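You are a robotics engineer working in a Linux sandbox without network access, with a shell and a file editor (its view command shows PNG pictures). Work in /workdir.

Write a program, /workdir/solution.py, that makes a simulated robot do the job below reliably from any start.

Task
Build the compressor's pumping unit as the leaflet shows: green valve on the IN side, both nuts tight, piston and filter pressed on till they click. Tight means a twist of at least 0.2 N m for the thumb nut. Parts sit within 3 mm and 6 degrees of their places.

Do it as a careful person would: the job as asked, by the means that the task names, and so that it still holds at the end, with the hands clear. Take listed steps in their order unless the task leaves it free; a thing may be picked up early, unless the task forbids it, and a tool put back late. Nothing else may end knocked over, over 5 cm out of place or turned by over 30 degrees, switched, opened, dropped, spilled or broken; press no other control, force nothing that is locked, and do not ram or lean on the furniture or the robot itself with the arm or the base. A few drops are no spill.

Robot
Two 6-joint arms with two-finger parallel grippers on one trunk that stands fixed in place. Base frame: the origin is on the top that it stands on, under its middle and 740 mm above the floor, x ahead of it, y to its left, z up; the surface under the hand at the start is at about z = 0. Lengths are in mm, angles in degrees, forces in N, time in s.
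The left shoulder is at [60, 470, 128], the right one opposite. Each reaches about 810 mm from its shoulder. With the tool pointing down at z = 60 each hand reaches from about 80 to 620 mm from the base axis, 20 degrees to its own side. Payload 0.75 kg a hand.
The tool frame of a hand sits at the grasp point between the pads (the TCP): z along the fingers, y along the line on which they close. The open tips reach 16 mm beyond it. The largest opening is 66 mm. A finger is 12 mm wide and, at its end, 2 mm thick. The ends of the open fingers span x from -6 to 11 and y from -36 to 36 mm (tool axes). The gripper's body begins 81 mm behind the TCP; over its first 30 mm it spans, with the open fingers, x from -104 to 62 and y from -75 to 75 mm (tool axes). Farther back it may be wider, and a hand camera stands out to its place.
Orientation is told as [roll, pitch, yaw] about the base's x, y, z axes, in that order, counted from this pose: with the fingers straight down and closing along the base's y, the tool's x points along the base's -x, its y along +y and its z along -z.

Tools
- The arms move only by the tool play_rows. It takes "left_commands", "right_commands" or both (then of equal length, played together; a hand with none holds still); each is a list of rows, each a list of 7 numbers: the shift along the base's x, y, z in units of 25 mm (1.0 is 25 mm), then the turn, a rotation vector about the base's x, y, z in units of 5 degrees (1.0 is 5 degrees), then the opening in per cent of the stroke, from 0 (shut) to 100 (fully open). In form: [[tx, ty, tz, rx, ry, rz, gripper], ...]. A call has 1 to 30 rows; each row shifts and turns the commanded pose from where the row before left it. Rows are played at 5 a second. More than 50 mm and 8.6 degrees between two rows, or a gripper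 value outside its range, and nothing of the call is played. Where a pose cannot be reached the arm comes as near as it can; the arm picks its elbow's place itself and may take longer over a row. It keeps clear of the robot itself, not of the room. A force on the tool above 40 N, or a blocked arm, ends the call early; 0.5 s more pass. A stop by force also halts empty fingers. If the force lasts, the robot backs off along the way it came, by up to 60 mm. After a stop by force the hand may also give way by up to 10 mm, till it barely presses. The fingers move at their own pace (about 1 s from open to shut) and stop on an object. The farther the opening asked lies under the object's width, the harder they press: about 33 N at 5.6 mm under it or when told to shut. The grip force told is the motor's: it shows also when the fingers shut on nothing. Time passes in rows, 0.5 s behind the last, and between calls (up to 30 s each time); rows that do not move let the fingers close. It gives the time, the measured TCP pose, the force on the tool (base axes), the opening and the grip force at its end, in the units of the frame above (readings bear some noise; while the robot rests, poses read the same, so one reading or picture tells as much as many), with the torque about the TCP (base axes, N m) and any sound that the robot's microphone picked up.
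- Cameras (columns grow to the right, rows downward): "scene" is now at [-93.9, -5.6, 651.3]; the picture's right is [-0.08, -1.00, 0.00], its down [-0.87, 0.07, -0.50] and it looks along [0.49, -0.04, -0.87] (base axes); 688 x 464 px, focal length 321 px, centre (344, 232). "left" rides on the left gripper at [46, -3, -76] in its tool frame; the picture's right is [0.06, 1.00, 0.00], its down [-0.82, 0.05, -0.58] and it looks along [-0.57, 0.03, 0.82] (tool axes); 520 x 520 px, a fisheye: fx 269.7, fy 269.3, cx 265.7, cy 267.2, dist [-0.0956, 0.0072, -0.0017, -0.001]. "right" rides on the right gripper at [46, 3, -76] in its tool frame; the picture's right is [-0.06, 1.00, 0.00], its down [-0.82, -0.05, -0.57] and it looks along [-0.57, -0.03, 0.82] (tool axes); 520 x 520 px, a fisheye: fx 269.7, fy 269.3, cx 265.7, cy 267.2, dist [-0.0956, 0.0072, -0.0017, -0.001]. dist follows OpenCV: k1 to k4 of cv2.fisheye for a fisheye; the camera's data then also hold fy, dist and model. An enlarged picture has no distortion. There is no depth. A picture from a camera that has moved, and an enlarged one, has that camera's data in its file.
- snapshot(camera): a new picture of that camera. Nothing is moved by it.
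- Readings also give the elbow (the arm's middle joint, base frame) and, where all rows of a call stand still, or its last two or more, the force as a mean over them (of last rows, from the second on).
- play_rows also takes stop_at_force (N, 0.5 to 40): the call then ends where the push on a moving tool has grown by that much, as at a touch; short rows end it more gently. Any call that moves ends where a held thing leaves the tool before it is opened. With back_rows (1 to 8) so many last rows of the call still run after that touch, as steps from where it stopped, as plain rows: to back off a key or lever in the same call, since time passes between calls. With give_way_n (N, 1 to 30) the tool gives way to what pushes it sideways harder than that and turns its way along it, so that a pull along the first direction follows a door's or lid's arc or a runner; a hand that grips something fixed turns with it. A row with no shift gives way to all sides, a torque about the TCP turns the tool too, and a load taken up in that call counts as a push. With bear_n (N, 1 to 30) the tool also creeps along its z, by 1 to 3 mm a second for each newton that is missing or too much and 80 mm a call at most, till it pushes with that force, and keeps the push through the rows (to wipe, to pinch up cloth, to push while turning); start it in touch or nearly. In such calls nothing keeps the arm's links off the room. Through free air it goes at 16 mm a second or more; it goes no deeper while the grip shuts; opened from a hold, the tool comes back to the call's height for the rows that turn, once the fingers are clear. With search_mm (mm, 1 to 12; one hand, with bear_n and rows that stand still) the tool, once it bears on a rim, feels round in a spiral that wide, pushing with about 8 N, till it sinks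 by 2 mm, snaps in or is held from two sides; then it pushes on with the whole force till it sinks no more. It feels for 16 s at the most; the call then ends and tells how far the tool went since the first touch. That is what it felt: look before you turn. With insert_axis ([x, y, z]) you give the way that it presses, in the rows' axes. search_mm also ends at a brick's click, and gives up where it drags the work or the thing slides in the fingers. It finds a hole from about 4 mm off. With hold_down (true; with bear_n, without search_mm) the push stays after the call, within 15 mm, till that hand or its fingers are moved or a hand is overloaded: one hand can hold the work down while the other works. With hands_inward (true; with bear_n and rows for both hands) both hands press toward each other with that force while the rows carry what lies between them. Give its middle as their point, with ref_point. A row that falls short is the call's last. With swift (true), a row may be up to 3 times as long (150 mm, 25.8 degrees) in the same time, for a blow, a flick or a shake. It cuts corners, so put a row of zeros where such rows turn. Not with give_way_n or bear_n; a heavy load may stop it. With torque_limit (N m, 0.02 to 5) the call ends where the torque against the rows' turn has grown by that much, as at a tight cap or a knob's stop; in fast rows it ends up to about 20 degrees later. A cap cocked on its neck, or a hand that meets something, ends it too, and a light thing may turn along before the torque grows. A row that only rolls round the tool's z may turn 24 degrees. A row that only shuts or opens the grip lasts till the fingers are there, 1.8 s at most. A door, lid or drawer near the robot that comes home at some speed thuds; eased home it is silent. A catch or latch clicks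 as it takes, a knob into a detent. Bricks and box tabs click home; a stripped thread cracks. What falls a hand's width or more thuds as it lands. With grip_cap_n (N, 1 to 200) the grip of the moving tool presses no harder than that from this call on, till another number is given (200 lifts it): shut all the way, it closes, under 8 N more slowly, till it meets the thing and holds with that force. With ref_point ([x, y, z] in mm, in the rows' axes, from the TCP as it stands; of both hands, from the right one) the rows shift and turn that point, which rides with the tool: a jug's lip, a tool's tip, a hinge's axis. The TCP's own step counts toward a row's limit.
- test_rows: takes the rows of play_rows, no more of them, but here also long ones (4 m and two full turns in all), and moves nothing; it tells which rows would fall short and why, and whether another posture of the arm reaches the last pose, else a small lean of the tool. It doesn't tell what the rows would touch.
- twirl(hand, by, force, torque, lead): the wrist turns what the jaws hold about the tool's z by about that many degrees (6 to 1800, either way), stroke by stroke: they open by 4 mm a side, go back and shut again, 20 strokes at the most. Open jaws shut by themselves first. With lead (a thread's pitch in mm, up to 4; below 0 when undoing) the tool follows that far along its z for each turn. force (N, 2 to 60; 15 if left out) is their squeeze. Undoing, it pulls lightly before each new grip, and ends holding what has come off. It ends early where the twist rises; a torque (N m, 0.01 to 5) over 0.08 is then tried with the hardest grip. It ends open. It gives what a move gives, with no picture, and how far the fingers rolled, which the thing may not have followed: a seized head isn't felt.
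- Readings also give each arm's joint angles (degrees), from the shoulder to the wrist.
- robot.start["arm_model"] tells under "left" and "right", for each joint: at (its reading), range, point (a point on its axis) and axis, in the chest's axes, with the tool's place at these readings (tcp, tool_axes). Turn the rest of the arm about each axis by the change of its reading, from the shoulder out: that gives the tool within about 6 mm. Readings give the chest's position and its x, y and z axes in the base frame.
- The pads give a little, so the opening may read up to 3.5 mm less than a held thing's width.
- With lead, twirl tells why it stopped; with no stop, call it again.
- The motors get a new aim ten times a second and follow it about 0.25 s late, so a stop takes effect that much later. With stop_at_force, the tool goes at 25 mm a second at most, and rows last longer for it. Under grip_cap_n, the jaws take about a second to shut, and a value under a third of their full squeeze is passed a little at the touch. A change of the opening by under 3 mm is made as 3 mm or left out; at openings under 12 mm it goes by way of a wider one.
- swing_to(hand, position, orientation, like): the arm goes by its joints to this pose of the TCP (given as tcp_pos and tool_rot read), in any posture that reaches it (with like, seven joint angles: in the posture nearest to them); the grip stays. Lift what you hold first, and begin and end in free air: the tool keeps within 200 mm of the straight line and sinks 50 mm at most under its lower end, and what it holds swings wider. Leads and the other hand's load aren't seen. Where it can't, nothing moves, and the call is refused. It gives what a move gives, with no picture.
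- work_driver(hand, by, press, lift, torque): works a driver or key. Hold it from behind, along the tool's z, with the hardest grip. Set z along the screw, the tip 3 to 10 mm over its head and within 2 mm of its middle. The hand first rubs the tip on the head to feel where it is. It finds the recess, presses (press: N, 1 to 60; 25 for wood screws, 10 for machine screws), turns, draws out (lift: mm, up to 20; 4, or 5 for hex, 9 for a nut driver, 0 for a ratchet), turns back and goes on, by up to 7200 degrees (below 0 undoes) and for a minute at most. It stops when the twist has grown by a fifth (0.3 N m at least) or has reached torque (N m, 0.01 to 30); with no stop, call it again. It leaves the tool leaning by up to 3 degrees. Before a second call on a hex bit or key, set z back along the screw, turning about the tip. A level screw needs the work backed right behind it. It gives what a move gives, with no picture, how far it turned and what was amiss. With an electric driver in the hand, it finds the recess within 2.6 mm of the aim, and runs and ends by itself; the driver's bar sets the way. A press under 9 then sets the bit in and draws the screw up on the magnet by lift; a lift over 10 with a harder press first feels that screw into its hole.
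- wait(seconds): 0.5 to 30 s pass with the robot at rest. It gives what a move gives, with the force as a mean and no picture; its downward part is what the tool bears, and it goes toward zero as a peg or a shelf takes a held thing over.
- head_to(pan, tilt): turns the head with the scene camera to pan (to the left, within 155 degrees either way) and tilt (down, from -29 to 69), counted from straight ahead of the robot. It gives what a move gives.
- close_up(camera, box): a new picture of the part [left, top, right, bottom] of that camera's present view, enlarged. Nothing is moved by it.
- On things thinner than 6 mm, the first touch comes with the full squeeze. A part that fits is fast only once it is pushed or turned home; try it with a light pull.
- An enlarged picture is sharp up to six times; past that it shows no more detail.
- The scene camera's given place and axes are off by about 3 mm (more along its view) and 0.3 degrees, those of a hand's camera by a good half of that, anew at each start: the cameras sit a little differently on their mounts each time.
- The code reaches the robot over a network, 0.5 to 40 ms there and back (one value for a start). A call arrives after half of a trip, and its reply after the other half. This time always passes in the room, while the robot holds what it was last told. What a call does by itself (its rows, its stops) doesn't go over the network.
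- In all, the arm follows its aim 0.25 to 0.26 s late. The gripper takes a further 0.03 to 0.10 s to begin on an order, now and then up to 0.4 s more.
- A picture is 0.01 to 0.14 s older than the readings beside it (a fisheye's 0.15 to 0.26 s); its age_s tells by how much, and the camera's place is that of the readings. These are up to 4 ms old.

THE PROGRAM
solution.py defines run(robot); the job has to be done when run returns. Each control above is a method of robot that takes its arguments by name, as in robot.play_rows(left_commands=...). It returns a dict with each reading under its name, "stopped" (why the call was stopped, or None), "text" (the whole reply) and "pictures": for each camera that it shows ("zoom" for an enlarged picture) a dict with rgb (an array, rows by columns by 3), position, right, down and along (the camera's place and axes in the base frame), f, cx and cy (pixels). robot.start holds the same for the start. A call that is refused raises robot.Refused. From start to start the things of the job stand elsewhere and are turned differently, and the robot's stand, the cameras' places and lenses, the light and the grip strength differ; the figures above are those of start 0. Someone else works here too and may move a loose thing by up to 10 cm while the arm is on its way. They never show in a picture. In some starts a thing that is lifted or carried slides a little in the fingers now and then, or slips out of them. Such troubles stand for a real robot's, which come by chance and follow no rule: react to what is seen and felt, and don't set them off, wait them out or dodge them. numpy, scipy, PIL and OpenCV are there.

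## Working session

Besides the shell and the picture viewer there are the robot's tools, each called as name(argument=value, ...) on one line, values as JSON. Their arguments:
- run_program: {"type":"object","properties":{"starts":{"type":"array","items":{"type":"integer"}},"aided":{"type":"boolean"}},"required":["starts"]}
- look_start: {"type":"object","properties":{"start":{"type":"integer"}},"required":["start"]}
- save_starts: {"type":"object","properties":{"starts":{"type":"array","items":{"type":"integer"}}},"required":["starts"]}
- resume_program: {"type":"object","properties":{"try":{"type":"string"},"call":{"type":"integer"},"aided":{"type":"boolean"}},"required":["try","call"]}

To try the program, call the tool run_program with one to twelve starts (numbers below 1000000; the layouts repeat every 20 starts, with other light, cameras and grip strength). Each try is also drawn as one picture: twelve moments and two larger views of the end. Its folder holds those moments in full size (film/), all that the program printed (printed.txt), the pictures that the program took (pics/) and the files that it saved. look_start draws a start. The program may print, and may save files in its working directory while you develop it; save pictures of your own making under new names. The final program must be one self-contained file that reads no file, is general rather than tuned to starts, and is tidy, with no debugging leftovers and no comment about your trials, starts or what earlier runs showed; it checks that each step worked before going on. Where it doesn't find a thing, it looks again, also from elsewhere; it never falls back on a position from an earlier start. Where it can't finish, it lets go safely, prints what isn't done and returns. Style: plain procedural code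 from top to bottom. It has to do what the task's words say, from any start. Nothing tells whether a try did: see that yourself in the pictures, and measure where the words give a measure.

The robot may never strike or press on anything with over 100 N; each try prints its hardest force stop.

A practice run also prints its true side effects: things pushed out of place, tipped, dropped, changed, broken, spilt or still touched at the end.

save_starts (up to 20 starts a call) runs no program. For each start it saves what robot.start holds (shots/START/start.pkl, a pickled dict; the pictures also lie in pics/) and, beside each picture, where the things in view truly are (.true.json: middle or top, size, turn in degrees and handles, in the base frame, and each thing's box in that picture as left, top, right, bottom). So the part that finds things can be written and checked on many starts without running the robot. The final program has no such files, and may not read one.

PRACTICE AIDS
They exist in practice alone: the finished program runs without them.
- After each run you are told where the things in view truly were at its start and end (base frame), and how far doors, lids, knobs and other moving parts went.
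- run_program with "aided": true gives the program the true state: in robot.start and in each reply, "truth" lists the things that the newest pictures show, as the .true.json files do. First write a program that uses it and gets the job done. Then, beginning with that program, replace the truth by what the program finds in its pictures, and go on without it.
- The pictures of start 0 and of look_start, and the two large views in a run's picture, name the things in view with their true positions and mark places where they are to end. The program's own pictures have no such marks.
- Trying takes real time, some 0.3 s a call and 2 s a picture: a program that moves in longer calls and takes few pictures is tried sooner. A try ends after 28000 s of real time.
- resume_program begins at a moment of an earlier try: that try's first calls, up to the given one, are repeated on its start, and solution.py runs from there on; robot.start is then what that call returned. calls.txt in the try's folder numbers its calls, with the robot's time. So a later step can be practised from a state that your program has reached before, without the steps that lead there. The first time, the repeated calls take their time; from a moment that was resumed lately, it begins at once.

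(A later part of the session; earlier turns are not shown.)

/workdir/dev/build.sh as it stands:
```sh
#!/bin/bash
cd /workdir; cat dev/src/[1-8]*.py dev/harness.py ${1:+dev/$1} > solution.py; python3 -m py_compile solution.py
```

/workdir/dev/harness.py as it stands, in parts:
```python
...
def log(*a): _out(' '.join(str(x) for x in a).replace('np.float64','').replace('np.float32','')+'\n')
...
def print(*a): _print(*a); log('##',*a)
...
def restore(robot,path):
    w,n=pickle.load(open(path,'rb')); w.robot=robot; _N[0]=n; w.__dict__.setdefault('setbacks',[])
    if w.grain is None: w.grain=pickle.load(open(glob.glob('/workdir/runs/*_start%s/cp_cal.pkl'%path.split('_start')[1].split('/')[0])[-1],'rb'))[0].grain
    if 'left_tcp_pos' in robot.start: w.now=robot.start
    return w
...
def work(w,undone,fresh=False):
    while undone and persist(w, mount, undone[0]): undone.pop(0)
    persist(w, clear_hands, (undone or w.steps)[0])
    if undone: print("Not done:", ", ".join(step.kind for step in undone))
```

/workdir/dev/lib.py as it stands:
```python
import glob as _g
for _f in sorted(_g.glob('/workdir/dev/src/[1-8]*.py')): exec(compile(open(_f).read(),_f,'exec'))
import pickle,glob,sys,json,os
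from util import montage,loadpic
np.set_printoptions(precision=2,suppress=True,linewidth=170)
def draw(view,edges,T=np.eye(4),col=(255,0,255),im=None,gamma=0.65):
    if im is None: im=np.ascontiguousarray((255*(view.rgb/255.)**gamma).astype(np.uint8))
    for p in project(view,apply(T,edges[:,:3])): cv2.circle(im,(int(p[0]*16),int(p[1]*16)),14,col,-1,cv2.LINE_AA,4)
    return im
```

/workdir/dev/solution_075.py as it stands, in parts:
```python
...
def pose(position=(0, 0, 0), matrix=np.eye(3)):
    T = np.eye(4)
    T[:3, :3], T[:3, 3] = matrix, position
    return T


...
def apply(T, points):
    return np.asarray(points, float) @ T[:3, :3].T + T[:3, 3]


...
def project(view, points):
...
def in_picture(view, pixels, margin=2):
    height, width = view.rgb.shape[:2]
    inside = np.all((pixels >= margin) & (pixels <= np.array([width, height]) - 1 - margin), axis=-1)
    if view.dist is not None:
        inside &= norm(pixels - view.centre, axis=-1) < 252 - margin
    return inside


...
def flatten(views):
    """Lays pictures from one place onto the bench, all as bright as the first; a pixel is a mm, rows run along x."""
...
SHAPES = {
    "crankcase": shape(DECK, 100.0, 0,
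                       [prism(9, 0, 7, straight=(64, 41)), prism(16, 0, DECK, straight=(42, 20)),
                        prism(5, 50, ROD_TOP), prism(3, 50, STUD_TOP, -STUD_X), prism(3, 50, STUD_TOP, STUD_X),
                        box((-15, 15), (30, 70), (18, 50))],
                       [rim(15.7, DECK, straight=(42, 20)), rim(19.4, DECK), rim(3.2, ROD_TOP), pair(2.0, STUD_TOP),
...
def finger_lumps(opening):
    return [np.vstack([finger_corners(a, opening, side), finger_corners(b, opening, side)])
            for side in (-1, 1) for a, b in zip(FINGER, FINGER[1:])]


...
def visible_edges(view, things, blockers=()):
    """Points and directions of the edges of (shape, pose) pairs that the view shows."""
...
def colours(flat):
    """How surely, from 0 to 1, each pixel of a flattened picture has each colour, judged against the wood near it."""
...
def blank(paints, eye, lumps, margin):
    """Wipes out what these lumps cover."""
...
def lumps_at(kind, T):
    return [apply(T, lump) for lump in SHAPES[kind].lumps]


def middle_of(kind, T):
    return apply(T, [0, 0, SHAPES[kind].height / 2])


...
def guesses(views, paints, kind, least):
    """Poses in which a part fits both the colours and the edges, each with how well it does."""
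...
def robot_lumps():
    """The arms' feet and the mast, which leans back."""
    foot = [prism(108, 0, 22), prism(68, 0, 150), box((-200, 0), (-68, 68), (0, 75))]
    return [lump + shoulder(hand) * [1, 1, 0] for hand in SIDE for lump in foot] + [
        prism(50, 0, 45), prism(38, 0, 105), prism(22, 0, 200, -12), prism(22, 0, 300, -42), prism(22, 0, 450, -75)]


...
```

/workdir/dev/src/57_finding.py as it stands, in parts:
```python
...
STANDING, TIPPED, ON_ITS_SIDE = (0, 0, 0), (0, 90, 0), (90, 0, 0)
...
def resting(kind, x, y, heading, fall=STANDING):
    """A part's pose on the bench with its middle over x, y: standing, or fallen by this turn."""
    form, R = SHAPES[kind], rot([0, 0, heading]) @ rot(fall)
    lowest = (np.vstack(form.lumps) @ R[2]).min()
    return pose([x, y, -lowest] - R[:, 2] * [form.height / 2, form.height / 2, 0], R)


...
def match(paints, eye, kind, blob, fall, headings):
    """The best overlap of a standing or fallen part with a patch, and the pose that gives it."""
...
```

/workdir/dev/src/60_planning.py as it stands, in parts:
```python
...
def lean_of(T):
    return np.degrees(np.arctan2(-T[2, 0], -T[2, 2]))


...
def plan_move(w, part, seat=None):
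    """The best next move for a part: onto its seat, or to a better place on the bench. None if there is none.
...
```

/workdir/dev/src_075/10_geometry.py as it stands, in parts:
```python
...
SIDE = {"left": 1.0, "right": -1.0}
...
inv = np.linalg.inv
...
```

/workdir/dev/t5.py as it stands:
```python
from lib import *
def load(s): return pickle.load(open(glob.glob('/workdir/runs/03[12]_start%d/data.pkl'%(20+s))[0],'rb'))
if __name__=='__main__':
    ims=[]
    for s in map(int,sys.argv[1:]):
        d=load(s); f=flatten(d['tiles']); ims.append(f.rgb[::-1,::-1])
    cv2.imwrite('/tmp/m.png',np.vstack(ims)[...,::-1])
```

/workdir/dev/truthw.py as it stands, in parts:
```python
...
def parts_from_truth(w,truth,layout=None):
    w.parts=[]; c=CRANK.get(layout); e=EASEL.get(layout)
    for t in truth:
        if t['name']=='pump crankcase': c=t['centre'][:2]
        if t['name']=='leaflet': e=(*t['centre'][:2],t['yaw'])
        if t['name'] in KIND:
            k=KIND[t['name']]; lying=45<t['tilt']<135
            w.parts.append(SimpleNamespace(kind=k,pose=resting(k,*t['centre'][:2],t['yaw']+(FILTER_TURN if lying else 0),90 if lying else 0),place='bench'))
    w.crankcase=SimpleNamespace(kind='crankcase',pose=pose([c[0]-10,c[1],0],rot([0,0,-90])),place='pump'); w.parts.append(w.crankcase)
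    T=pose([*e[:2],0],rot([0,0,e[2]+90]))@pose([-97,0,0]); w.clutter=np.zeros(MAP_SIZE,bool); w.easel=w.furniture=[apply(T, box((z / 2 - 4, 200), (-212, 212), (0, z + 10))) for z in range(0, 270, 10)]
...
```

```bash
cd /workdir; cat runs/076_start161/log.txt | cut -c1-400; cat > dev/ttop.py <<'E'
from lib import *
import lib,time
tiles,views=pickle.load(open('/workdir/runs/076_start161/data.pkl','rb'))
ims=[]
def show(vs,tag):
    paints=colours(flatten(vs)); eye=vs[0].pose[:3,3]
    if vs[0].hand: blank(paints, eye, [apply(vs[0].tool, lump) for lump in finger_lumps(vs[0].opening)], 4)
    blank(paints, eye, robot_lumps(), 2)
    t0=time.time(); gs=sorted(guesses(vs,paints,'finned cylinder',0.5),key=lambda g:-g.merit)
    print(tag,'%.1fs'%(time.time()-t0),[(middle_of(g.kind,g.pose).round().tolist(),'xyz'[abs(g.pose[2,:3]).argmax()],round(float(g.score),2),round(g.share,2),round(float(g.merit),2)) for g in gs[:3]])
    return gs
if __name__=='__main__':
  for k,vs in enumerate([tiles,*views]):
    for g in show(vs,k)[:2]:
        c=np.vstack(lumps_at(g.kind,g.pose)); v=max(vs,key=lambda view: in_picture(view, project(view, c), 6).mean() * view.focal[0] ** 0.4)
        im=draw(v,visible_edges(v,[(SHAPES[g.kind],g.pose)])); p=project(v,c); lo=np.maximum(p.min(0)-25,0).astype(int); hi=(p.max(0)+25).astype(int)
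        ims.append(cv2.resize(im[lo[1]:hi[1],lo[0]:hi[0]],(420,420)))
  cv2.imwrite('/tmp/m.jpg',np.vstack([np.hstack(ims[0::2]),np.hstack(ims[1::2])])[...,::-1])
E
cd dev; python3 ttop.py
```

```text
  labels 1.22 -1
  look for ['spacer'] [382.5 104.2]
survey cra[275  81] nut[304 -58] nut[ 379 -170] val[265 356] gre[ 208 -224] spa[ 438 -102] hea[426  -8] fil[ 321 -255]L fin[305 265]L red[ 397 -126] spa[394  63] missing []
== checkpoint cal call 54 t 407.1
0 1.0s [([311.0, 243.0, 26.0], 'y', 0.88, 0.92, 1.7), ([310.0, 244.0, 23.0], 'z', 0.9, 0.67, 1.57), ([298.0, 238.0, 44.0], 'x', 0.81, 0.82, 1.53)]
1 0.4s [([312.0, 244.0, 26.0], 'y', 0.94, 0.97, 1.82), ([313.0, 241.0, 23.0], 'z', 0.91, 0.58, 1.49), ([317.0, 246.0, 44.0], 'x', 0.76, 0.76, 1.42)]
2 0.4s [([314.0, 241.0, 23.0], 'z', 0.88, 0.77, 1.66), ([313.0, 245.0, 26.0], 'y', 0.86, 0.83, 1.59), ([331.0, 233.0, 44.0], 'x', 0.74, 0.71, 1.35)]
```

View /tmp/m.jpg

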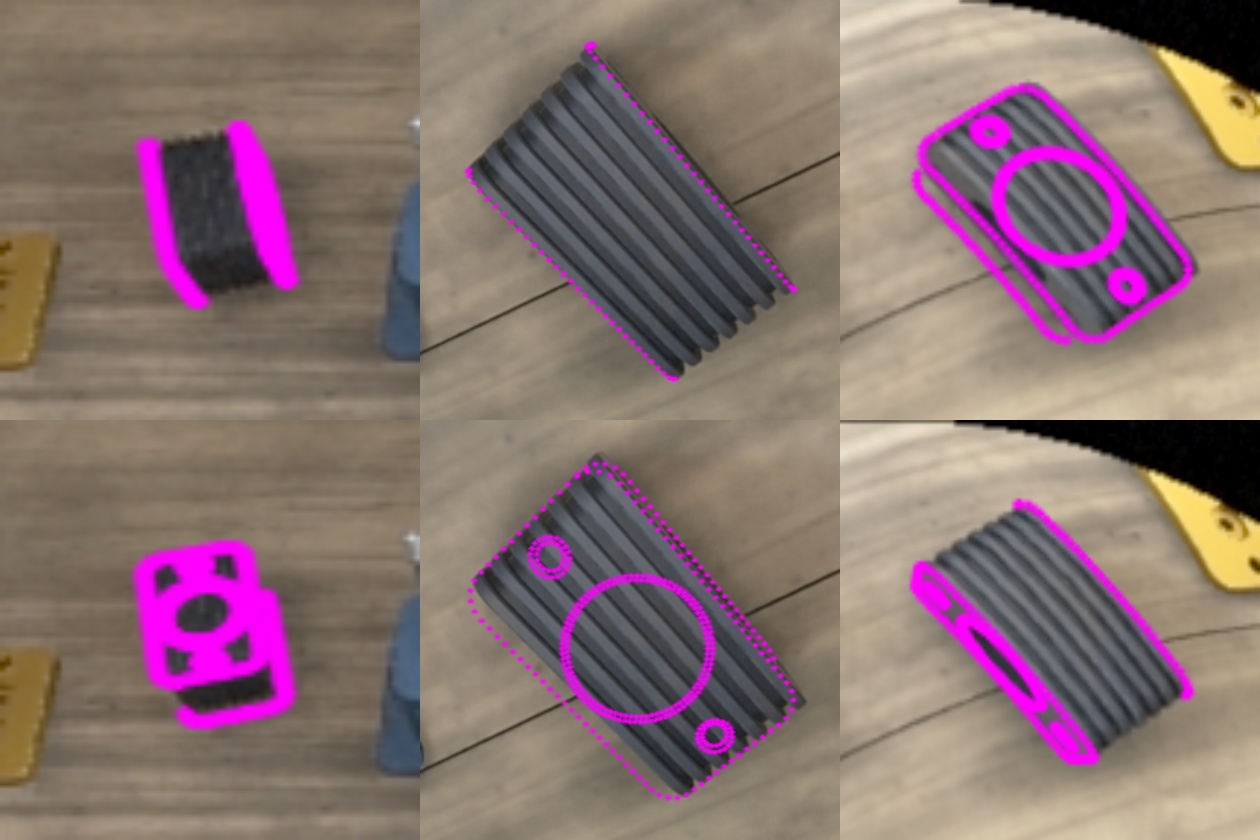

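```bash
cd /workdir/dev; cat > ttop2.py <<'E'
from ttop import *
from t5 import load
for s in range(20):
    d=load(s); show(d['tiles'],s)
E
python3 ttop2.py | sed 's/\.0,/,/g; s/\.0\]/]/g'
```

```text
0 0.8s [([390, 324, 23], 'z', 0.9, 0.92, 1.82), ([385, 319, 26], 'y', 0.84, 0.73, 1.47), ([372, 310, 44], 'x', 0.86, 0.66, 1.42)]
1 0.8s [([395, 224, 23], 'z', 0.96, 0.99, 1.95), ([395, 226, 26], 'y', 0.93, 0.87, 1.7), ([370, 218, 44], 'x', 0.73, 0.48, 1.12)]
2 0.9s [([389, 205, 23], 'z', 0.95, 0.91, 1.86), ([386, 205, 26], 'y', 0.93, 0.79, 1.62), ([368, 213, 44], 'x', 0.7, 0.6, 1.19)]
3 0.8s [([359, 441, 23], 'z', 0.95, 0.89, 1.85), ([357, 435, 26], 'y', 0.91, 0.79, 1.6), ([344, 418, 44], 'x', 0.78, 0.66, 1.34)]
4 1.3s [([159, 241, 23], 'z', 0.93, 0.99, 1.91), ([157, 240, 26], 'y', 0.89, 0.93, 1.73), ([618, -243, 26], 'y', 0.76, 0.83, 1.49)]
5 0.5s [([353, 27, 23], 'z', 0.9, 0.91, 1.81), ([356, 23, 26], 'y', 0.81, 0.84, 1.55), ([339, 26, 44], 'x', 0.84, 0.74, 1.47)]
6 0.5s [([333, 198, 23], 'z', 0.95, 0.84, 1.79), ([330, 198, 26], 'y', 0.95, 0.69, 1.54), ([-125, -14, 44], 'x', 0.67, 0.61, 1.17)]
7 0.6s [([352, 242, 23], 'z', 0.96, 0.86, 1.82), ([354, 241, 26], 'y', 0.92, 0.78, 1.59), ([336, 224, 44], 'x', 0.75, 0.67, 1.32)]
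8 0.7s [([426, 206, 23], 'z', 0.96, 0.86, 1.81), ([426, 207, 26], 'y', 0.92, 0.81, 1.64), ([405, 196, 44], 'x', 0.74, 0.51, 1.14)]
9 0.6s [([292, 315, 23], 'z', 0.95, 0.92, 1.88), ([292, 313, 26], 'y', 0.96, 0.7, 1.55), ([283, 294, 44], 'x', 0.71, 0.49, 1.1)]
10 0.5s [([320, 16, 23], 'z', 0.94, 0.89, 1.83), ([311, 17, 26], 'y', 0.87, 0.67, 1.44), ([303, 17, 44], 'x', 0.81, 0.5, 1.21)]
11 0.7s [([465, 54, 23], 'z', 0.93, 0.93, 1.86), ([463, 54, 26], 'y', 0.93, 0.81, 1.64), ([446, 43, 44], 'x', 0.68, 0.56, 1.15)]
12 0.3s [([37, 152, 23], 'z', 0.77, 0.99, 1.76), ([38, 152, 26], 'y', 0.72, 0.7, 1.32), ([46, 143, 44], 'x', 0.64, 0.48, 1.02)]
13 0.7s [([335, 213, 23], 'z', 0.93, 0.97, 1.89), ([333, 211, 26], 'y', 0.91, 0.82, 1.63), ([314, 214, 44], 'x', 0.71, 0.73, 1.34)]
14 0.7s [([358, 260, 23], 'z', 0.91, 0.91, 1.82), ([342, 250, 44], 'x', 0.9, 0.73, 1.53), ([359, 257, 26], 'y', 0.8, 0.69, 1.39)]
15 0.7s [([316, 187, 23], 'z', 0.94, 0.93, 1.87), ([308, 185, 26], 'y', 0.88, 0.7, 1.48), ([-136, 41, 26], 'y', 0.64, 0.83, 1.38)]
16 0.3s [([254, 228, 23], 'z', 0.86, 0.93, 1.79), ([254, 223, 26], 'y', 0.81, 0.75, 1.46), ([244, 222, 44], 'x', 0.81, 0.68, 1.39)]
17 0.7s [([265, 472, 22], 'z', 0.96, 0.96, 1.92), ([264, 467, 26], 'y', 0.94, 0.7, 1.54), ([-123, 23, 44], 'x', 0.66, 0.93, 1.5)]
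18 0.5s [([95, 185, 23], 'z', 0.91, 1, 1.91), ([95, 184, 26], 'y', 0.88, 0.79, 1.56), ([81, 185, 44], 'x', 0.74, 0.62, 1.25)]
19 0.3s [([-17, 226, 23], 'z', 0.8, 0.96, 1.76), ([-17, 222, 26], 'y', 0.74, 0.73, 1.36), ([-14, 227, 44], 'x', 0.77, 0.56, 1.22)]
```

```bash
cd /workdir/dev; sed -i 's/90 if lying else 0)/TIPPED if lying else STANDING)/' truthw.py; cat > ttop3.py <<'E'
from lib import *
import time
exec(open('truthw.py').read())
L=pickle.load(open('layouts.pkl','rb'))
import lib; lib.log=print; lib.robot_allows=robot_allows=lambda *a:True
rng=np.random.default_rng(int(sys.argv[1]))
for s in map(int,sys.argv[1:]):
  for fall in (ON_ITS_SIDE,TIPPED):
    w=SimpleNamespace(setbacks=[],error={h:np.zeros(18) for h in SIDE}); parts_from_truth(w,L[s],s); t0=time.time()
    for k,z in (('piston',72),('liner',62)):
        part=[p for p in w.parts if p.kind==k][0]; part.pose=w.crankcase.pose@pose([0,0,z]); part.place='pump'
    k='finned cylinder'; part=[p for p in w.parts if p.kind==k][0]; seat=w.crankcase.pose@pose([0,0,66])
    hd=rng.uniform(0,360); part.pose=resting(k,*part.pose[:2,3],hd,fall)
    o='%s %s %d'%(fall,part.pose[:2,3].astype(int),hd)
    for i in range(6):
        p=plan_move(w,part,seat)
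        if p is None: o+=' NONE'; break
        G=p.goal@inv(p.held)
        o+=' %s%d/%d%s c%.1f'%(p.hand[0].upper(),round(lean_of(p.tool)),round(lean_of(G)),'' if p.clean else '~',p.total)
        part.pose=p.goal
        if p.final: break
        o+=' > %s%s'%(p.goal[:2,3].astype(int),'xyz'[abs(p.goal[2,:3]).argmax()])
    print(s,o,'%.0fs'%(time.time()-t0),flush=True)
E
nproc; (python3 ttop3.py 0 1 2 3 4 & python3 ttop3.py 5 6 7 8 9 & python3 ttop3.py 10 11 12 13 14 & python3 ttop3.py 15 16 17 18 19; wait) 2>&1 | sort -n
```

```text
2
0 (0, 90, 0) [388 303] 97 L61/-29 c5.2 12s
0 (90, 0, 0) [403 311] 229 L30/-60 c13.9 > [397 304]x L35/-55 c5.7 > [386 324]z L-10/-10 c0.7 20s
1 (0, 90, 0) [370 222] 5 L35/-55 c5.5 > [386 252]z L0/0 c0.0 10s
1 (90, 0, 0) [387 247] 14 L30/-60~ c13.6 > [397 268]x L35/-55 c5.2 > [386 252]z L0/0 c0.0 14s
2 (0, 90, 0) [370 216] 328 L0/0 c11.1 > [350 311]x L35/-55 c5.1 > [350 324]z L0/0 c0.0 31s
2 (90, 0, 0) [411 213] 292 L30/-60~ c13.4 > [409 288]x L35/-55 c5.1 > [386 288]z L0/0 c0.0 18s
3 (0, 90, 0) [361 460] 262 L61/-29 c5.3 8s
3 (90, 0, 0) [373 419] 218 L30/-60 c13.7 > [361 340]x L35/-55 c5.3 > [350 324]z L0/0 c0.1 11s
4 (0, 90, 0) [140 247] 336 NONE 2s
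4 (90, 0, 0) [168 215] 195 NONE 2s
5 (0, 90, 0) [344  47] 290 L25/25 c13.2 > [314 203]x L-35/55 c6.0 > [278 216]z L15/15 c0.8 30s
5 (90, 0, 0) [374  33] 289 L30/-60~ c14.9 > [222 227]x L-35/55 c5.9 > [242 252]z L15/15 c0.8 18s
6 (0, 90, 0) [335 176] 102 L35/-55 c5.8 > [314 216]z L15/15 c0.7 15s
6 (90, 0, 0) [332 176] 185 L30/-60 c14.1 > [291 252]x L-35/55 c5.9 > [278 252]z L15/15 c0.8 20s
7 (0, 90, 0) [370 229] 138 L-30/60 c8.6 > [350 252]z L-20/-20 c1.6 14s
7 (90, 0, 0) [345 266] 19 L35/-55~ c14.9 > [333 299]x L61/-29 c5.4 20s
8 (0, 90, 0) [404 198] 16 L-30/60 c8.4 > [170 180]z L-10/-10 c0.7 7s
8 (90, 0, 0) [414 185] 147 L30/-60 c15.3 > [242 337]x L35/-55 c6.0 > [242 360]z L-10/-10 c0.7 10s
9 (0, 90, 0) [267 317] 359 L61/-29 c7.3 12s
9 (90, 0, 0) [283 338] 17 NONE 2s
10 (0, 90, 0) [312  -6] 74 L35/-55 c7.9 > [242  36]z R25/25 c2.2 20s
10 (90, 0, 0) [325  38] 344 R-30/60 c30.1 > [ 337 -252]x R35/-55 c5.8 > [ 206 -288]z R0/0 c0.0 15s
11 (0, 90, 0) [450  33] 53 L-45/45~ c30.6 > [242 216]z L-10/-10 c0.7 10s
11 (90, 0, 0) [484  62] 298 L50/-40~ c18.6 > [242 275]x L61/-29 c5.7 12s
12 (0, 90, 0) [ 18 134] 48 L61/-29 c6.7 6s
12 (90, 0, 0) [ 35 129] 184 L40/-50~ c16.6 > [242 239]x L61/-29 c6.6 17s
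13 (0, 90, 0) [319 232] 303 L-30/60 c5.4 > [350 252]z L5/5 c0.2 10s
13 (90, 0, 0) [353 204] 248 L30/-60~ c13.7 > [397 268]x L35/-55 c5.2 > [386 288]z L5/5 c0.1 15s
14 (0, 90, 0) [333 264] 344 L-35/55 c5.8 > [350 288]z L-10/-10 c0.7 10s
14 (90, 0, 0) [345 237] 153 L-35/55 c14.1 > [291 252]x L61/-29 c5.5 12s
15 (0, 90, 0) [307 206] 293 L-30/60 c5.3 > [314 216]z L0/0 c0.1 12s
15 (90, 0, 0) [338 176] 249 L30/-60~ c13.4 > [337 252]x L35/-55 c5.1 > [314 252]z L0/0 c0.0 19s
16 (0, 90, 0) [228 217] 16 L61/-29 c6.3 11s
16 (90, 0, 0) [231 211] 123 L-40/50 c16.1 > [242 239]x L61/-29 c6.6 15s
17 (0, 90, 0) [252 451] 52 L61/-29 c5.8 8s
17 (90, 0, 0) [276 449] 205 L-35/55 c14.0 > [397 340]x L35/-55 c5.3 > [386 360]z L0/0 c0.1 15s
18 (0, 90, 0) [105 166] 124 L45/45~ c31.5 > [338 -52]x R35/-55 c6.6 > [ 134 -252]z R0/0 c0.1 17s
18 (90, 0, 0) [115 180] 258 NONE 2s
19 (0, 90, 0) [-38 225] 351 L61/-29 c6.3 3s
19 (90, 0, 0) [-22 199] 164 NONE 2s
```

```bash
cd /workdir; tail -2 runs/076_start161/calls.txt; cat > dev/expJ.py <<'E'
def run(robot):
    w=restore(robot,'/workdir/runs/076_start161/cp_cal.pkl')
    w.grain=pickle.load(open('/workdir/runs/076_start161/cp_cal.pkl','rb'))[0].grain
    work(w,w.steps[2:4])
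E
dev/build.sh expJ.py
```

```text
232 407.2 s snapshot
233 408.1 s close_up
```

resume_program(try="076_start161", call=233)

```text
start 161: the program ran to its end; ended at 1371 s after 751 calls; force stops 0; side effects: none; picture: runs/077_start161/film.png
truly, at the start (base frame, mm): cylinder liner middle [87.0, 198.0, 25.0], turned -176.0 degrees; finned cylinder middle [393.0, 225.0, 23.0], turned -110.0 degrees; valve plate middle [258.0, 354.0, 5.0], turned 2.0 degrees; inlet valve middle [202.0, -225.0, 10.0], turned 93.0 degrees; outlet valve middle [391.0, -127.0, 10.0], turned -68.0 degrees; cylinder head middle [420.0, -8.0, 18.0], turned 176.0 degrees; black spacer middle [432.0, -102.0, 4.0], turned -64.0 degrees; black spacer middle [387.0, 61.0, 4.0], turned 120.0 degrees; piston middle [423.0, 367.0, 14.0], turned 152.0 degrees; thumb nut middle [298.0, -59.0, 7.0], turned 39.0 degrees; thumb nut middle [374.0, -171.0, 7.0], turned -155.0 degrees; intake filter middle [337.0, -260.0, 15.0], turned 168.0 degrees; pump crankcase middle [280.0, 80.0, 81.0], turned -90.0 degrees; leaflet middle [605.0, 98.0, 133.0], turned -97.0 degrees
truly, at the end (base frame, mm): cylinder liner middle [269.0, 81.0, 87.0], turned 95.0 degrees; finned cylinder middle [269.0, 81.0, 89.0], turned -90.0 degrees; valve plate middle [500.0, 206.0, 5.0], turned 158.0 degrees; inlet valve middle [202.0, -225.0, 10.0], turned 93.0 degrees; outlet valve middle [391.0, -127.0, 10.0], turned -68.0 degrees; cylinder head middle [420.0, -8.0, 18.0], turned 176.0 degrees; black spacer middle [387.0, 61.0, 4.0], turned 120.0 degrees; piston middle [269.0, 81.0, 86.0], turned 97.0 degrees; thumb nut middle [298.0, -59.0, 7.0], turned 39.0 degrees; thumb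 nut middle [374.0, -171.0, 7.0], turned -155.0 degrees; intake filter middle [337.0, -260.0, 15.0], turned 168.0 degrees; pressure gauge middle [240.0, 723.0, 43.0], turned -90.0 degrees; regulator bonnet middle [355.0, 720.0, 32.0], turned -90.0 degrees; wooden stand middle [240.0, 775.0, 11.0], turned -90.0 degrees; blue coupler middle [240.0, 827.0, 34.0], turned -90.0 degrees
Trouble with the finned cylinder: the fingers have missed the finned cylinder
Trouble with the valve plate: stopped in row 11 (left hand): the held thing left the tool; the commanded pose 
Trouble with the valve plate: there is no valve plate that a hand can get at
Trouble with the valve plate: there is no valve plate that a hand can get at
Trouble with the valve plate: there is no valve plate that a hand can get at
Trouble with the valve plate: stopped in row 10 (left hand): the held thing left the tool; the commanded pose 
Trouble with the valve plate: the fingers have missed the valve plate
```

```bash
cd /workdir; grep -v "look for" runs/077_start161/log.txt | cut -c1-230
```

```text
finned cylinder left leans 30/-60 cost 0.9/13.7 [327.  252.   43.9]  rough t 408.1 call 55
[0]  locate finned cylinder [ 4.4  6.3 -0.2] 0.61
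  settle [-1.   0.1  9.7] [ 0.4  0.8 -0.3]
## Trouble with the finned cylinder: the fingers have missed the finned cylinder
survey cra[275  81] nut[304 -58] val[265 356] nut[ 379 -170] spa[ 438 -101] gre[ 208 -224] fil[ 321 -255]L hea[426  -8] fin[305 269]L red[ 397 -126] spa[394  63] missing []
finned cylinder left leans -35/55 cost 1.0/13.8 [373.  252.   43.9]  rough t 440.1 call 79
[1]  locate finned cylinder [0.3 0.3 0.2] 0.9
  settle [-0.8  0.   8.8] [ 0.1 -0.9  0.8]
  gripped 41.3 21.2 [ 0.  -0.4 -0.4]
[2]  fit finned cylinder [ 0.1  1.  -0.3] [ 0.3 -0.2 -0.1] [0.86] 60
  sink 9>8.4 16>16.0 11>6.4 5>0.3 left 2.4 [-2.4, 3.6, 11.5]
  down at [ 1.9 -3.7  1.9] tips were 69.2
finned cylinder left leans 35/-55 cost 1.1/5.2 [386. 252.   0.]   t 474.4 call 100
[3]  locate finned cylinder [0.8 1.6 1.1] 0.89
  settle [-1.3  0.5  9.6] [-0.   0.2  0.4]
  gripped 51.8 28.4 [-0.8  0.4 -0.2]
[4]  fit finned cylinder [-0.1 -0.9  0.2] [-0.6  0.2 -0.1] [0.91] 346
  sink 9>9.2 16>15.2 7>6.1 left -0.9 [0.7, -1.3, 0.9]
  down at [-0.1  1.3  1.2] tips were 31.5
finned cylinder left leans -0/-0 cost 0.0/0.0 True   t 506.9 call 120
[5]  locate finned cylinder [-0.2  0.6  0.3] 0.95
  settle [-1.3  0.1  9.7] [ 0.1 -0.5  0.2]
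  gripped 51.8 28.2 [ 0.4  0.  -0.5]
  aside [-38.9 -38.9   0. ] 28 4.0
[6]  fit crankcase [1.1 0.2 0.4] [ 0.  -0.  -0.9] [0.81, 0.82] 129
[7]  fit finned cylinder [ 0.3 -0.3  0.6] [-0.1 -0.2  0. ] [0.91] 332
  settle [-1.3 -0.7  9.1] [-0.3  0.2  1. ]
  sink 9>7.4 16>17.3 16>13.6 16>13.8 16>16.6 16>15.5 16>15.1 4>0.8 3>-0.0 3>0.4 left 0.4 [3.3, -3.4, 15.9]
  foot at [1.  0.7 0.4]
[8]  seated 0.0 [-0.8  2.   0.1] 0.94 201
== checkpoint 2 call 152 t 550.0
valve plate left leans -0/-0 cost 0.0/0.4 True   t 550.0 call 153
[9]  locate valve plate [-0.3 -0.2  1.3] 0.93
  settle [-1.2  0.3  8.8] [ 1.1 -0.2  0.6]
  gripped 51.8 29.0 [ 0.4  0.2 -0.4]
  >> 163 play_rows stopped in row 11 (left hand): the held thing left the tool; the commanded pose is now the measured one; thud
## Trouble with the valve plate: stopped in row 11 (left hand): the held thing left the tool; the commanded pose 
survey cra[274  82] nut[304 -58] nut[ 379 -170] spa[ 438 -101] fil[ 321 -255]L hea[426  -8] gre[ 208 -224] red[ 397 -126] spa[394  62] missing ['valve plate']
## Trouble with the valve plate: there is no valve plate that a hand can get at
survey cra[274  82] nut[ 379 -170] nut[304 -58] spa[ 438 -102] fil[ 321 -255]L gre[ 208 -224] hea[426  -8] red[ 397 -126] spa[393  62] missing ['valve plate']
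## Trouble with the valve plate: there is no valve plate that a hand can get at
survey cra[274  82] nut[304 -58] nut[ 379 -170] spa[ 438 -102] fil[ 321 -255]L hea[426  -8] gre[ 208 -224] red[ 397 -126] spa[393  62] missing ['valve plate']
## Trouble with the valve plate: there is no valve plate that a hand can get at
survey cra[274  82] nut[304 -58] nut[ 379 -170] spa[ 438 -101] hea[426  -8] gre[ 208 -224] fil[ 321 -255]L red[ 397 -126] spa[393  63] val[304 191] missing []
valve plate left leans -30/-30 cost 5.7/9.1 [350. 288.   0.]  rough t 1244.9 call 718
[10]  locate valve plate [0.2 0.7 1.7] 0.64
  settle [-0.4  0.1  8.2] [0.6 0.2 0.6]
  gripped 51.8 28.8 [ 0.2 -0.3  0.3]
[11]  fit valve plate [  4.5  -1.4 -16.4] [-14.  -24.5  -1. ] [0.21, 0.31] 219
  sink 9>7.8 16>16.3 9>4.0 5>0.0 left 3.0 [1.6, 1.1, 23.3]
  down at [-0.4  0.3  2. ] tips were 33.1
valve plate left leans -0/-0 cost 0.0/0.0 True   t 1284.1 call 739
[12]  locate valve plate [-2.6  1.   1.8] 0.62
  settle [-0.9  1.1  9.5] [ 0.1  0.4 -0.4]
  gripped 51.8 29.0 [-0.5  0.5 -1.7]
  >> 749 play_rows stopped in row 10 (left hand): the held thing left the tool; the commanded pose is now the measured one
## Trouble with the valve plate: stopped in row 10 (left hand): the held thing left the tool; the commanded pose 
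survey cra[274  82] nut[304 -58] nut[ 379 -170] spa[ 438 -102] fil[ 321 -255]L gre[ 208 -224] hea[426  -8] red[ 397 -126] spa[393  62] missing []
[13]  fit crankcase [0.6 0.7 0.6] [ 0.   0.  -0.2] [0.97] 163
[14]  seated 0.0 [ 1.4 -0.4  1.7] 0.52 186
[15]  seated 6.0 [ 1.4 -0.4 -3.9] 0.56 201
[16]  seated 12.0 [-2.1 -0.5  3.4] 0.56 201
[17]  seated 18.0 [-2.1 -0.5 -2.5] 0.57 201
[18]  seated 24.0 [-1.8 -0.5 -6.4] 0.46 201
[19]  seated 30.0 [ 0.6 -0.6 -3.3] 0.39 203
[20]  seated 36.0 [ 1.5 -0.7  0.3] 0.37 212
[21]  seated 42.0 [ 0.4 -0.7  0.5] 0.35 218
[22]  seated 48.0 [ 2.7 -0.7 -4.6] 0.33 218
  settle [-1.   0.9  8.1] [-0.2  0.2  1.5]
## Trouble with the valve plate: the fingers have missed the valve plate
survey cra[274  82] nut[ 379 -170] nut[304 -58] fil[ 321 -255]L spa[ 438 -102] gre[ 208 -224] hea[426  -8] red[ 397 -126] spa[393  62] missing []
[23]  fit crankcase [0.4 0.7 0.7] [ 0.   0.  -0.2] [0.97] 131
[24]  seated 0.0 [ 0.1  0.3 -7.8] 0.68 185
[25]  seated 6.0 [ 1.9 -0.5  1.5] 0.52 201
[26]  seated 12.0 [ 1.6 -0.5 -2.3] 0.53 201
[27]  seated 18.0 [-0.  -0.6 -0.2] 0.54 201
[28]  seated 24.0 [-1.9 -0.6  0.1] 0.49 202
[29]  seated 30.0 [-0.6 -0.8  2. ] 0.41 203
[30]  seated 36.0 [-2.1 -0.7 -7. ] 0.48 212
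[31]  seated 42.0 [ 3.  -0.9 -2.7] 0.39 218
[32]  seated 48.0 [ 2.3 -0.9 -3.2] 0.31 218
  settle [-1.1  2.   9.6] [ 0.3  0.5 -0.6]
  sink left -7.8 [0.9, 0.8, 6.2]
[33]  seated 0.0 [-0.7  0.4 -7.7] 0.67 185
== checkpoint 3 call 801 t 1364.0
```

View /workdir/runs/077_start161/film.png

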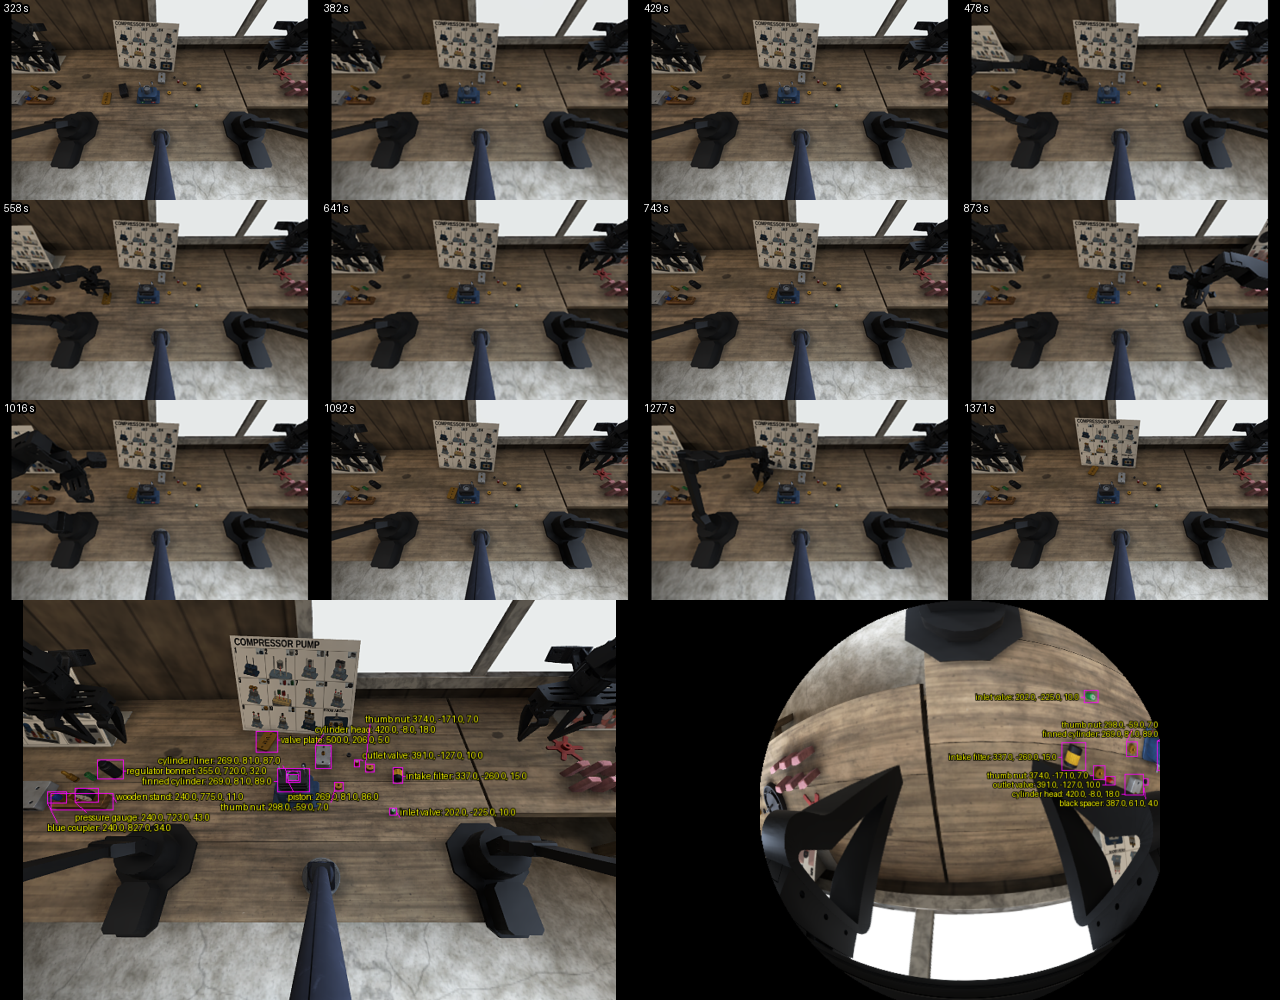

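```bash
cd /workdir; python3 - <<'E'
from PIL import Image
im=Image.new('RGB',(4*400,2*400))
for k,n in enumerate([0,1,2,3,9,10,11,12]):
    p=Image.open('runs/077_start161/fit%03d.jpg'%n).convert('RGB'); p.thumbnail((400,400)); im.paste(p,(400*(k%4),400*(k//4)))
im.save('/tmp/m.jpg',quality=88)
E
ls runs/077_start161/pics | grep png | tail -40 | tr '\n' ' '
```

```text
861_left.png 862_zoom.png 869_right.png 870_zoom.png 878_left.png 879_zoom.png 886_right.png 887_zoom.png 891_right.png 892_zoom.png 899_left.png 900_zoom.png 904_left.png 905_zoom.png 912_right.png 913_zoom.png 921_left.png 922_zoom.png 929_right.png 930_zoom.png 934_right.png 935_zoom.png 942_left.png 943_zoom.png 947_left.png 948_zoom.png 952_left.png 953_zoom.png 961_zoom.png 974_left.png 975_zoom.png 986_scene.png 987_zoom.png 988_zoom.png 989_zoom.png 990_zoom.png 991_zoom.png 992_zoom.png 996_left.png 997_zoom.png 
```

View /tmp/m.jpg

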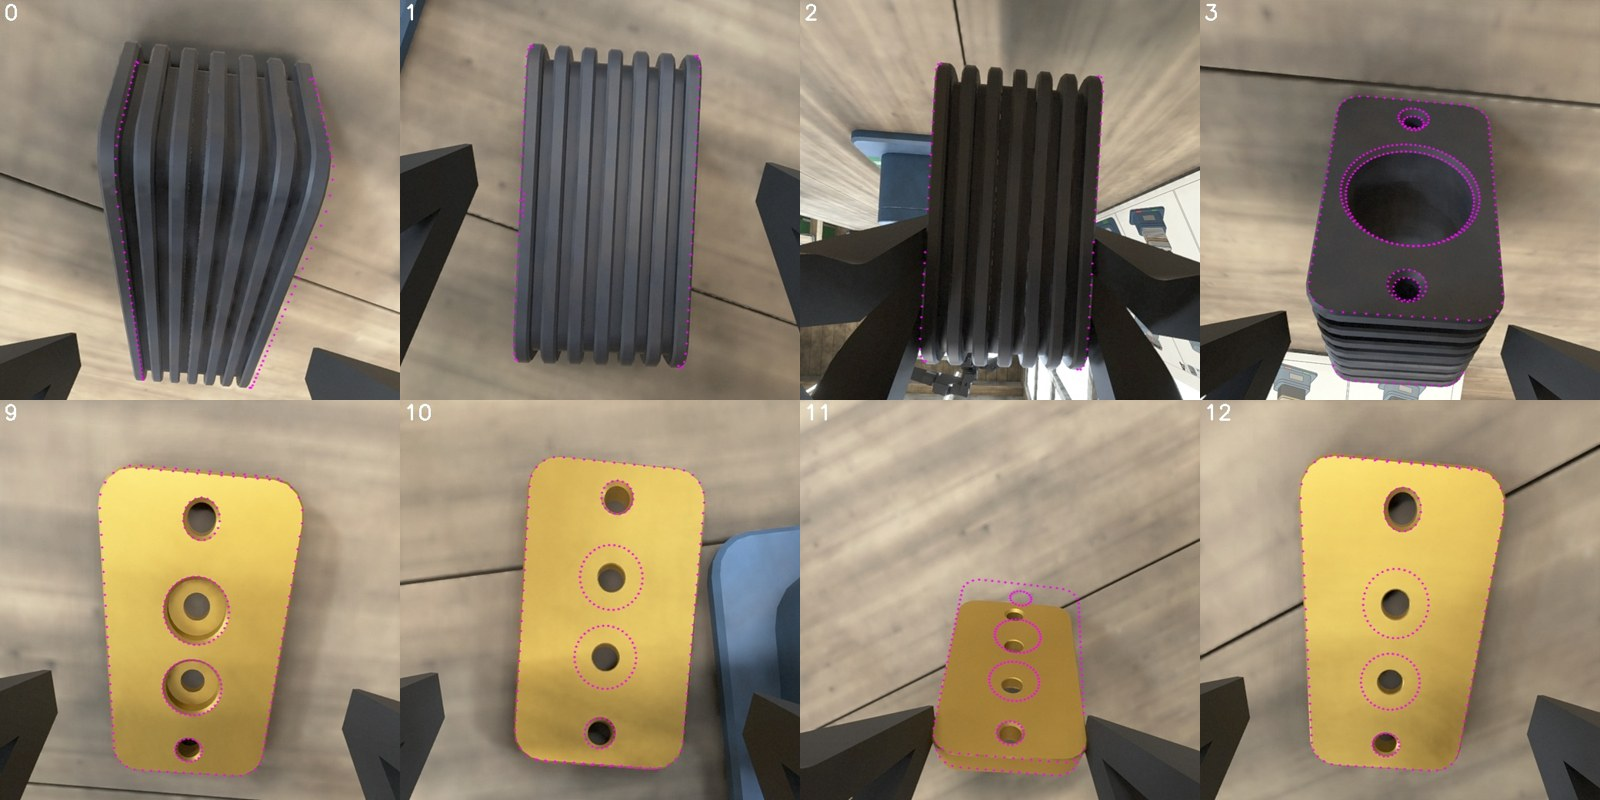

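```bash
cd /workdir; python3 - <<'E'
import glob,re,numpy as np,collections
K='piston liner finned plate green red head spacer spacer nut nut filter'.split()
D=collections.defaultdict(list); L=collections.defaultdict(list)
for f in glob.glob('runs/07[24]_*/log.txt')+glob.glob('runs/063_*/log.txt'):
    lines=open(f).read().split('\n')
    for a,b in zip(lines,lines[1:]):
        m=re.search(r'seated 0.0 \[(.*)\] ([\d.]+)',a); c=re.match(r'== checkpoint (\d+)',b)
        if m and c: D[K[int(c[1])]].append((float(m[1].split()[2]),float(m[2])))
        m=re.search(r'locate (.*) \[.*\] ([\d.]+)',a)
        if m: L[m[1]].append(float(m[2]))
for k,v in D.items():
    v=np.array(v); print('seated',k,len(v),'gap',np.percentile(v[:,0],[0,10,50,90,100]).round(1),'share',np.percentile(v[:,1],[0,5,20,50]).round(2))
for k,v in L.items(): print('locate',k,len(v),np.sort(v)[:9],np.median(v))
E
grep -h "Trouble" runs/0[5-7]*/printed.txt | sed -E 's/stopped in row [0-9]+ \([a-z]+ hand\): //; s/[0-9]+ N.*//; s/; the comm.*//' | sort | uniq -c | sort -rn | awk '{$2="";$3="";$4="";print}' | head -50
```

```text
seated piston 36 gap [0.2 0.4 0.9 1.3 3.8] share [0.81 0.82 0.84 0.88]
seated liner 36 gap [0.1 0.6 0.8 1.2 1.5] share [0.89 0.9  0.95 0.98]
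seated finned 36 gap [-0.9 -0.5  0.   0.6  1. ] share [0.85 0.88 0.93 0.96]
seated plate 35 gap [0.4 0.9 1.3 2.1 2.2] share [0.85 0.86 0.88 0.91]
seated green 35 gap [-0.4  0.2  0.6  1.2  1.5] share [0.95 0.95 0.97 0.99]
seated red 35 gap [-0.3  0.1  0.6  1.1  1.4] share [0.93 0.94 0.96 0.99]
seated head 35 gap [-0.5  0.1  0.5  1.   1.2] share [0.87 0.91 0.93 0.96]
seated spacer 70 gap [-0.8  0.   0.4  0.8  1.3] share [0.86 0.89 0.92 0.95]
seated nut 68 gap [-0.7 -0.1  0.3  0.8  1. ] share [0.91 0.94 0.97 0.98]
seated filter 34 gap [-0.4 -0.3  0.2  3.4  4.2] share [0.78 0.8  0.83 0.86]
locate piston 41 [0.   0.04 0.7  0.73 0.74 0.8  0.88 0.89 0.89] 0.93
locate liner 38 [0.04 0.06 0.87 0.87 0.88 0.9  0.9  0.9  0.91] 0.945
locate finned cylinder 51 [0.16 0.85 0.86 0.88 0.89 0.89 0.89 0.9  0.91] 0.95
locate valve plate 50 [0.04 0.12 0.15 0.3  0.33 0.81 0.84 0.88 0.88] 0.955
locate green valve 38 [0.92 0.92 0.93 0.94 0.94 0.94 0.95 0.95 0.95] 0.97
locate red valve 35 [0.93 0.93 0.93 0.94 0.94 0.94 0.95 0.95 0.95] 0.96
locate head 45 [0.85 0.86 0.87 0.88 0.88 0.89 0.9  0.9  0.9 ] 0.96
locate spacer 76 [0.84 0.89 0.9  0.9  0.9  0.91 0.91 0.91 0.92] 0.96
locate nut 1228 [0.   0.   0.02 0.71 0.89 0.89 0.9  0.9  0.9 ] 0.98
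locate filter 83 [0.01 0.13 0.73 0.75 0.79 0.79 0.8  0.8  0.81] 0.88
locate crankcase 7 [0.87 0.88 0.9  0.91 0.93 0.93 0.97] 0.91
19    nut: the force on the tool passed its limit at
12    nut: the nut does not get tight
10    valve plate: there is no valve plate that a hand can get at
9    valve plate: the valve plate is not where it was
9    valve plate: the held thing left the tool
8    nut: the nut is not where it was
8    nut: the held thing left the tool
7    piston: there is no piston that a hand can get at
7    finned cylinder: the pump is not where it was
7    filter: there is no filter that a hand can get at
5    piston: the piston is not where it was
5    liner: the liner is not where it was
5    finned cylinder: the held thing left the tool
5    finned cylinder: the force on the tool passed its limit at
5    finned cylinder: the finned cylinder is not where it was
4    nut: the pump is not where it was
3    valve plate: there is no valve plate that a hand can grip
3    piston: the held thing left the tool
3    finned cylinder: there is no finned cylinder that a hand can get at
3    finned cylinder: the hand cannot get to its place
2    nut: the nut is not on the pump
2    filter: the hand cannot get to its place
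2    filter: the filter is not where it was
2    filter: the filter does not go on
1    valve plate: the valve plate does not sit on its place
1    valve plate: the fingers have missed the valve plate
1    spacer: the spacer is not where it was
1    spacer: the held thing left the tool
1    red valve: the force on the tool passed its limit at
1    piston: the fingers have missed the valve plate
1    nut: the nut does not sit on its place
1    nut: the hand cannot get to its place
1    head: the held thing left the tool
1    head: the hand cannot get to its place
1    finned cylinder: the fingers have missed the finned cylinder
```

```bash
cd /workdir; grep -l "pis\[[-0-9 ]*\]L" runs/*/log.txt | tr '\n' ' '; echo; grep -H "locate piston" runs/0[5-7]*/log.txt | awk '$NF<0.86 && $NF>0.3' | cut -c1-120; grep -c "" /dev/null; grep -H -A1 "^piston" runs/0[5-7]*/log.txt | grep "leans" | awk '{split($4,a,"/"); if (a[1]-a[2]>45||a[2]-a[1]>45) print}' | cut -c1-150
```

```text
runs/058_start63/log.txt runs/063_start104/log.txt runs/071_start99/log.txt 
runs/057_start63/log.txt:[0]  locate piston [0.3 0.6 0.9] 0.75
runs/058_start63/log.txt:[0]  locate piston [0.3 0.6 0.9] 0.76
runs/058_start63/log.txt:[7]  locate piston [ 0.1 -0.9  0.2] 0.83
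runs/059_start84/log.txt:[3]  locate piston [0.1 0.3 1.2] 0.74
runs/063_start104/log.txt:[3]  locate piston [0.2 0.3 1.4] 0.73
runs/063_start104/log.txt:[4]  locate piston [ 0.1 -0.2  0. ] 0.8
runs/071_start99/log.txt:[6]  locate piston [ 3.6  2.2 -0.2] 0.4
runs/072_start124/log.txt:[3]  locate piston [0.1 0.1 0.9] 0.74
runs/074_start144/log.txt:[2]  locate piston [0.3 0.1 1.4] 0.7
0
runs/058_start63/log.txt:piston left leans -30/60 cost 0.8/5.5 [350. 252.   0.]   t 233.3 call 152
runs/058_start63/log.txt:piston left leans -30/60 cost 0.8/5.5 [386. 288.   0.]   t 347.7 call 235
runs/063_start104/log.txt:piston left leans -30/60 cost 0.7/7.2 [386. 360.   0.]   t 218.0 call 121
```

```bash
cd /workdir; grep -n "locate piston\|fit piston\|^piston" runs/058_start63/log.txt runs/063_start104/log.txt | cut -c1-130 | head -24; python3 - <<'E'
from PIL import Image
fs=[('058_start63',n) for n in (3,4,5,7,8)]+[('063_start104',n) for n in (4,5,6)]
im=Image.new('RGB',(4*380,2*380))
for k,(r,n) in enumerate(fs):
    p=Image.open('runs/%s/fit%03d.jpg'%(r,n)).convert('RGB'); p.thumbnail((380,380)); im.paste(p,(380*(k%4),380*(k//4)))
im.save('/tmp/m.jpg',quality=88)
E
```

```text
runs/058_start63/log.txt:1:[0]  locate piston [0.3 0.6 0.9] 0.76
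runs/058_start63/log.txt:4:piston 39.99999999999999
runs/058_start63/log.txt:25:piston left leans -0/0 cost 0.0/0.0 True   t 191.8 call 116
runs/058_start63/log.txt:26:[5]  locate piston [ 0.8  5.3 -0.4] 0.3
runs/058_start63/log.txt:33:piston left leans -30/60 cost 0.8/5.5 [350. 252.   0.]   t 233.3 call 152
runs/058_start63/log.txt:34:[6]  locate piston [-0.8  4.4  0.2] 0.17
runs/058_start63/log.txt:48:piston left leans -30/60 cost 0.8/5.5 [386. 288.   0.]   t 347.7 call 235
runs/058_start63/log.txt:49:[7]  locate piston [ 0.1 -0.9  0.2] 0.83
runs/058_start63/log.txt:52:[8]  fit piston [-0.2 -1.3 -0.4] [-0.5  0.2  0. ] [0.94] 222
runs/058_start63/log.txt:54:piston left leans -0/0 cost 0.0/0.0 True   t 392.7 call 258
runs/058_start63/log.txt:55:[9]  locate piston [-0.1 -0.7  1.3] 0.91
runs/058_start63/log.txt:59:[11]  fit piston [-0.1  0.1 -0.4] [-0.1 -0.1  0. ] [0.94] 272
runs/063_start104/log.txt:28:piston left leans -20/-20 cost 0.5/2.6 True   t 141.2 call 78
runs/063_start104/log.txt:29:[3]  locate piston [0.2 0.3 1.4] 0.73
runs/063_start104/log.txt:35:piston left leans -20/-20 cost 1.5/15.9 [373.9 353.   15.5]  rough t 175.2 call 99
runs/063_start104/log.txt:36:[4]  locate piston [ 0.1 -0.2  0. ] 0.8
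runs/063_start104/log.txt:39:[5]  fit piston [ 0.2  0.2 -0.3] [-0.5 -0.9  0.2] [0.83, 0.78] 254
runs/063_start104/log.txt:41:piston left leans -30/60 cost 0.7/7.2 [386. 360.   0.]   t 218.0 call 121
runs/063_start104/log.txt:42:[6]  locate piston [0.2 0.3 0.2] 0.88
runs/063_start104/log.txt:45:[7]  fit piston [ 0.2  0.9 -0.4] [ 0.7 -0.2  0. ] [0.96] 211
runs/063_start104/log.txt:47:piston left leans 15/15 cost 0.2/1.8 True   t 254.3 call 143
runs/063_start104/log.txt:48:[8]  locate piston [-0.6 -0.1  1.1] 0.92
runs/063_start104/log.txt:52:[10]  fit piston [-0.2 -0.4  0.1] [-0.1  0.  -0. ] [0.95] 278
```

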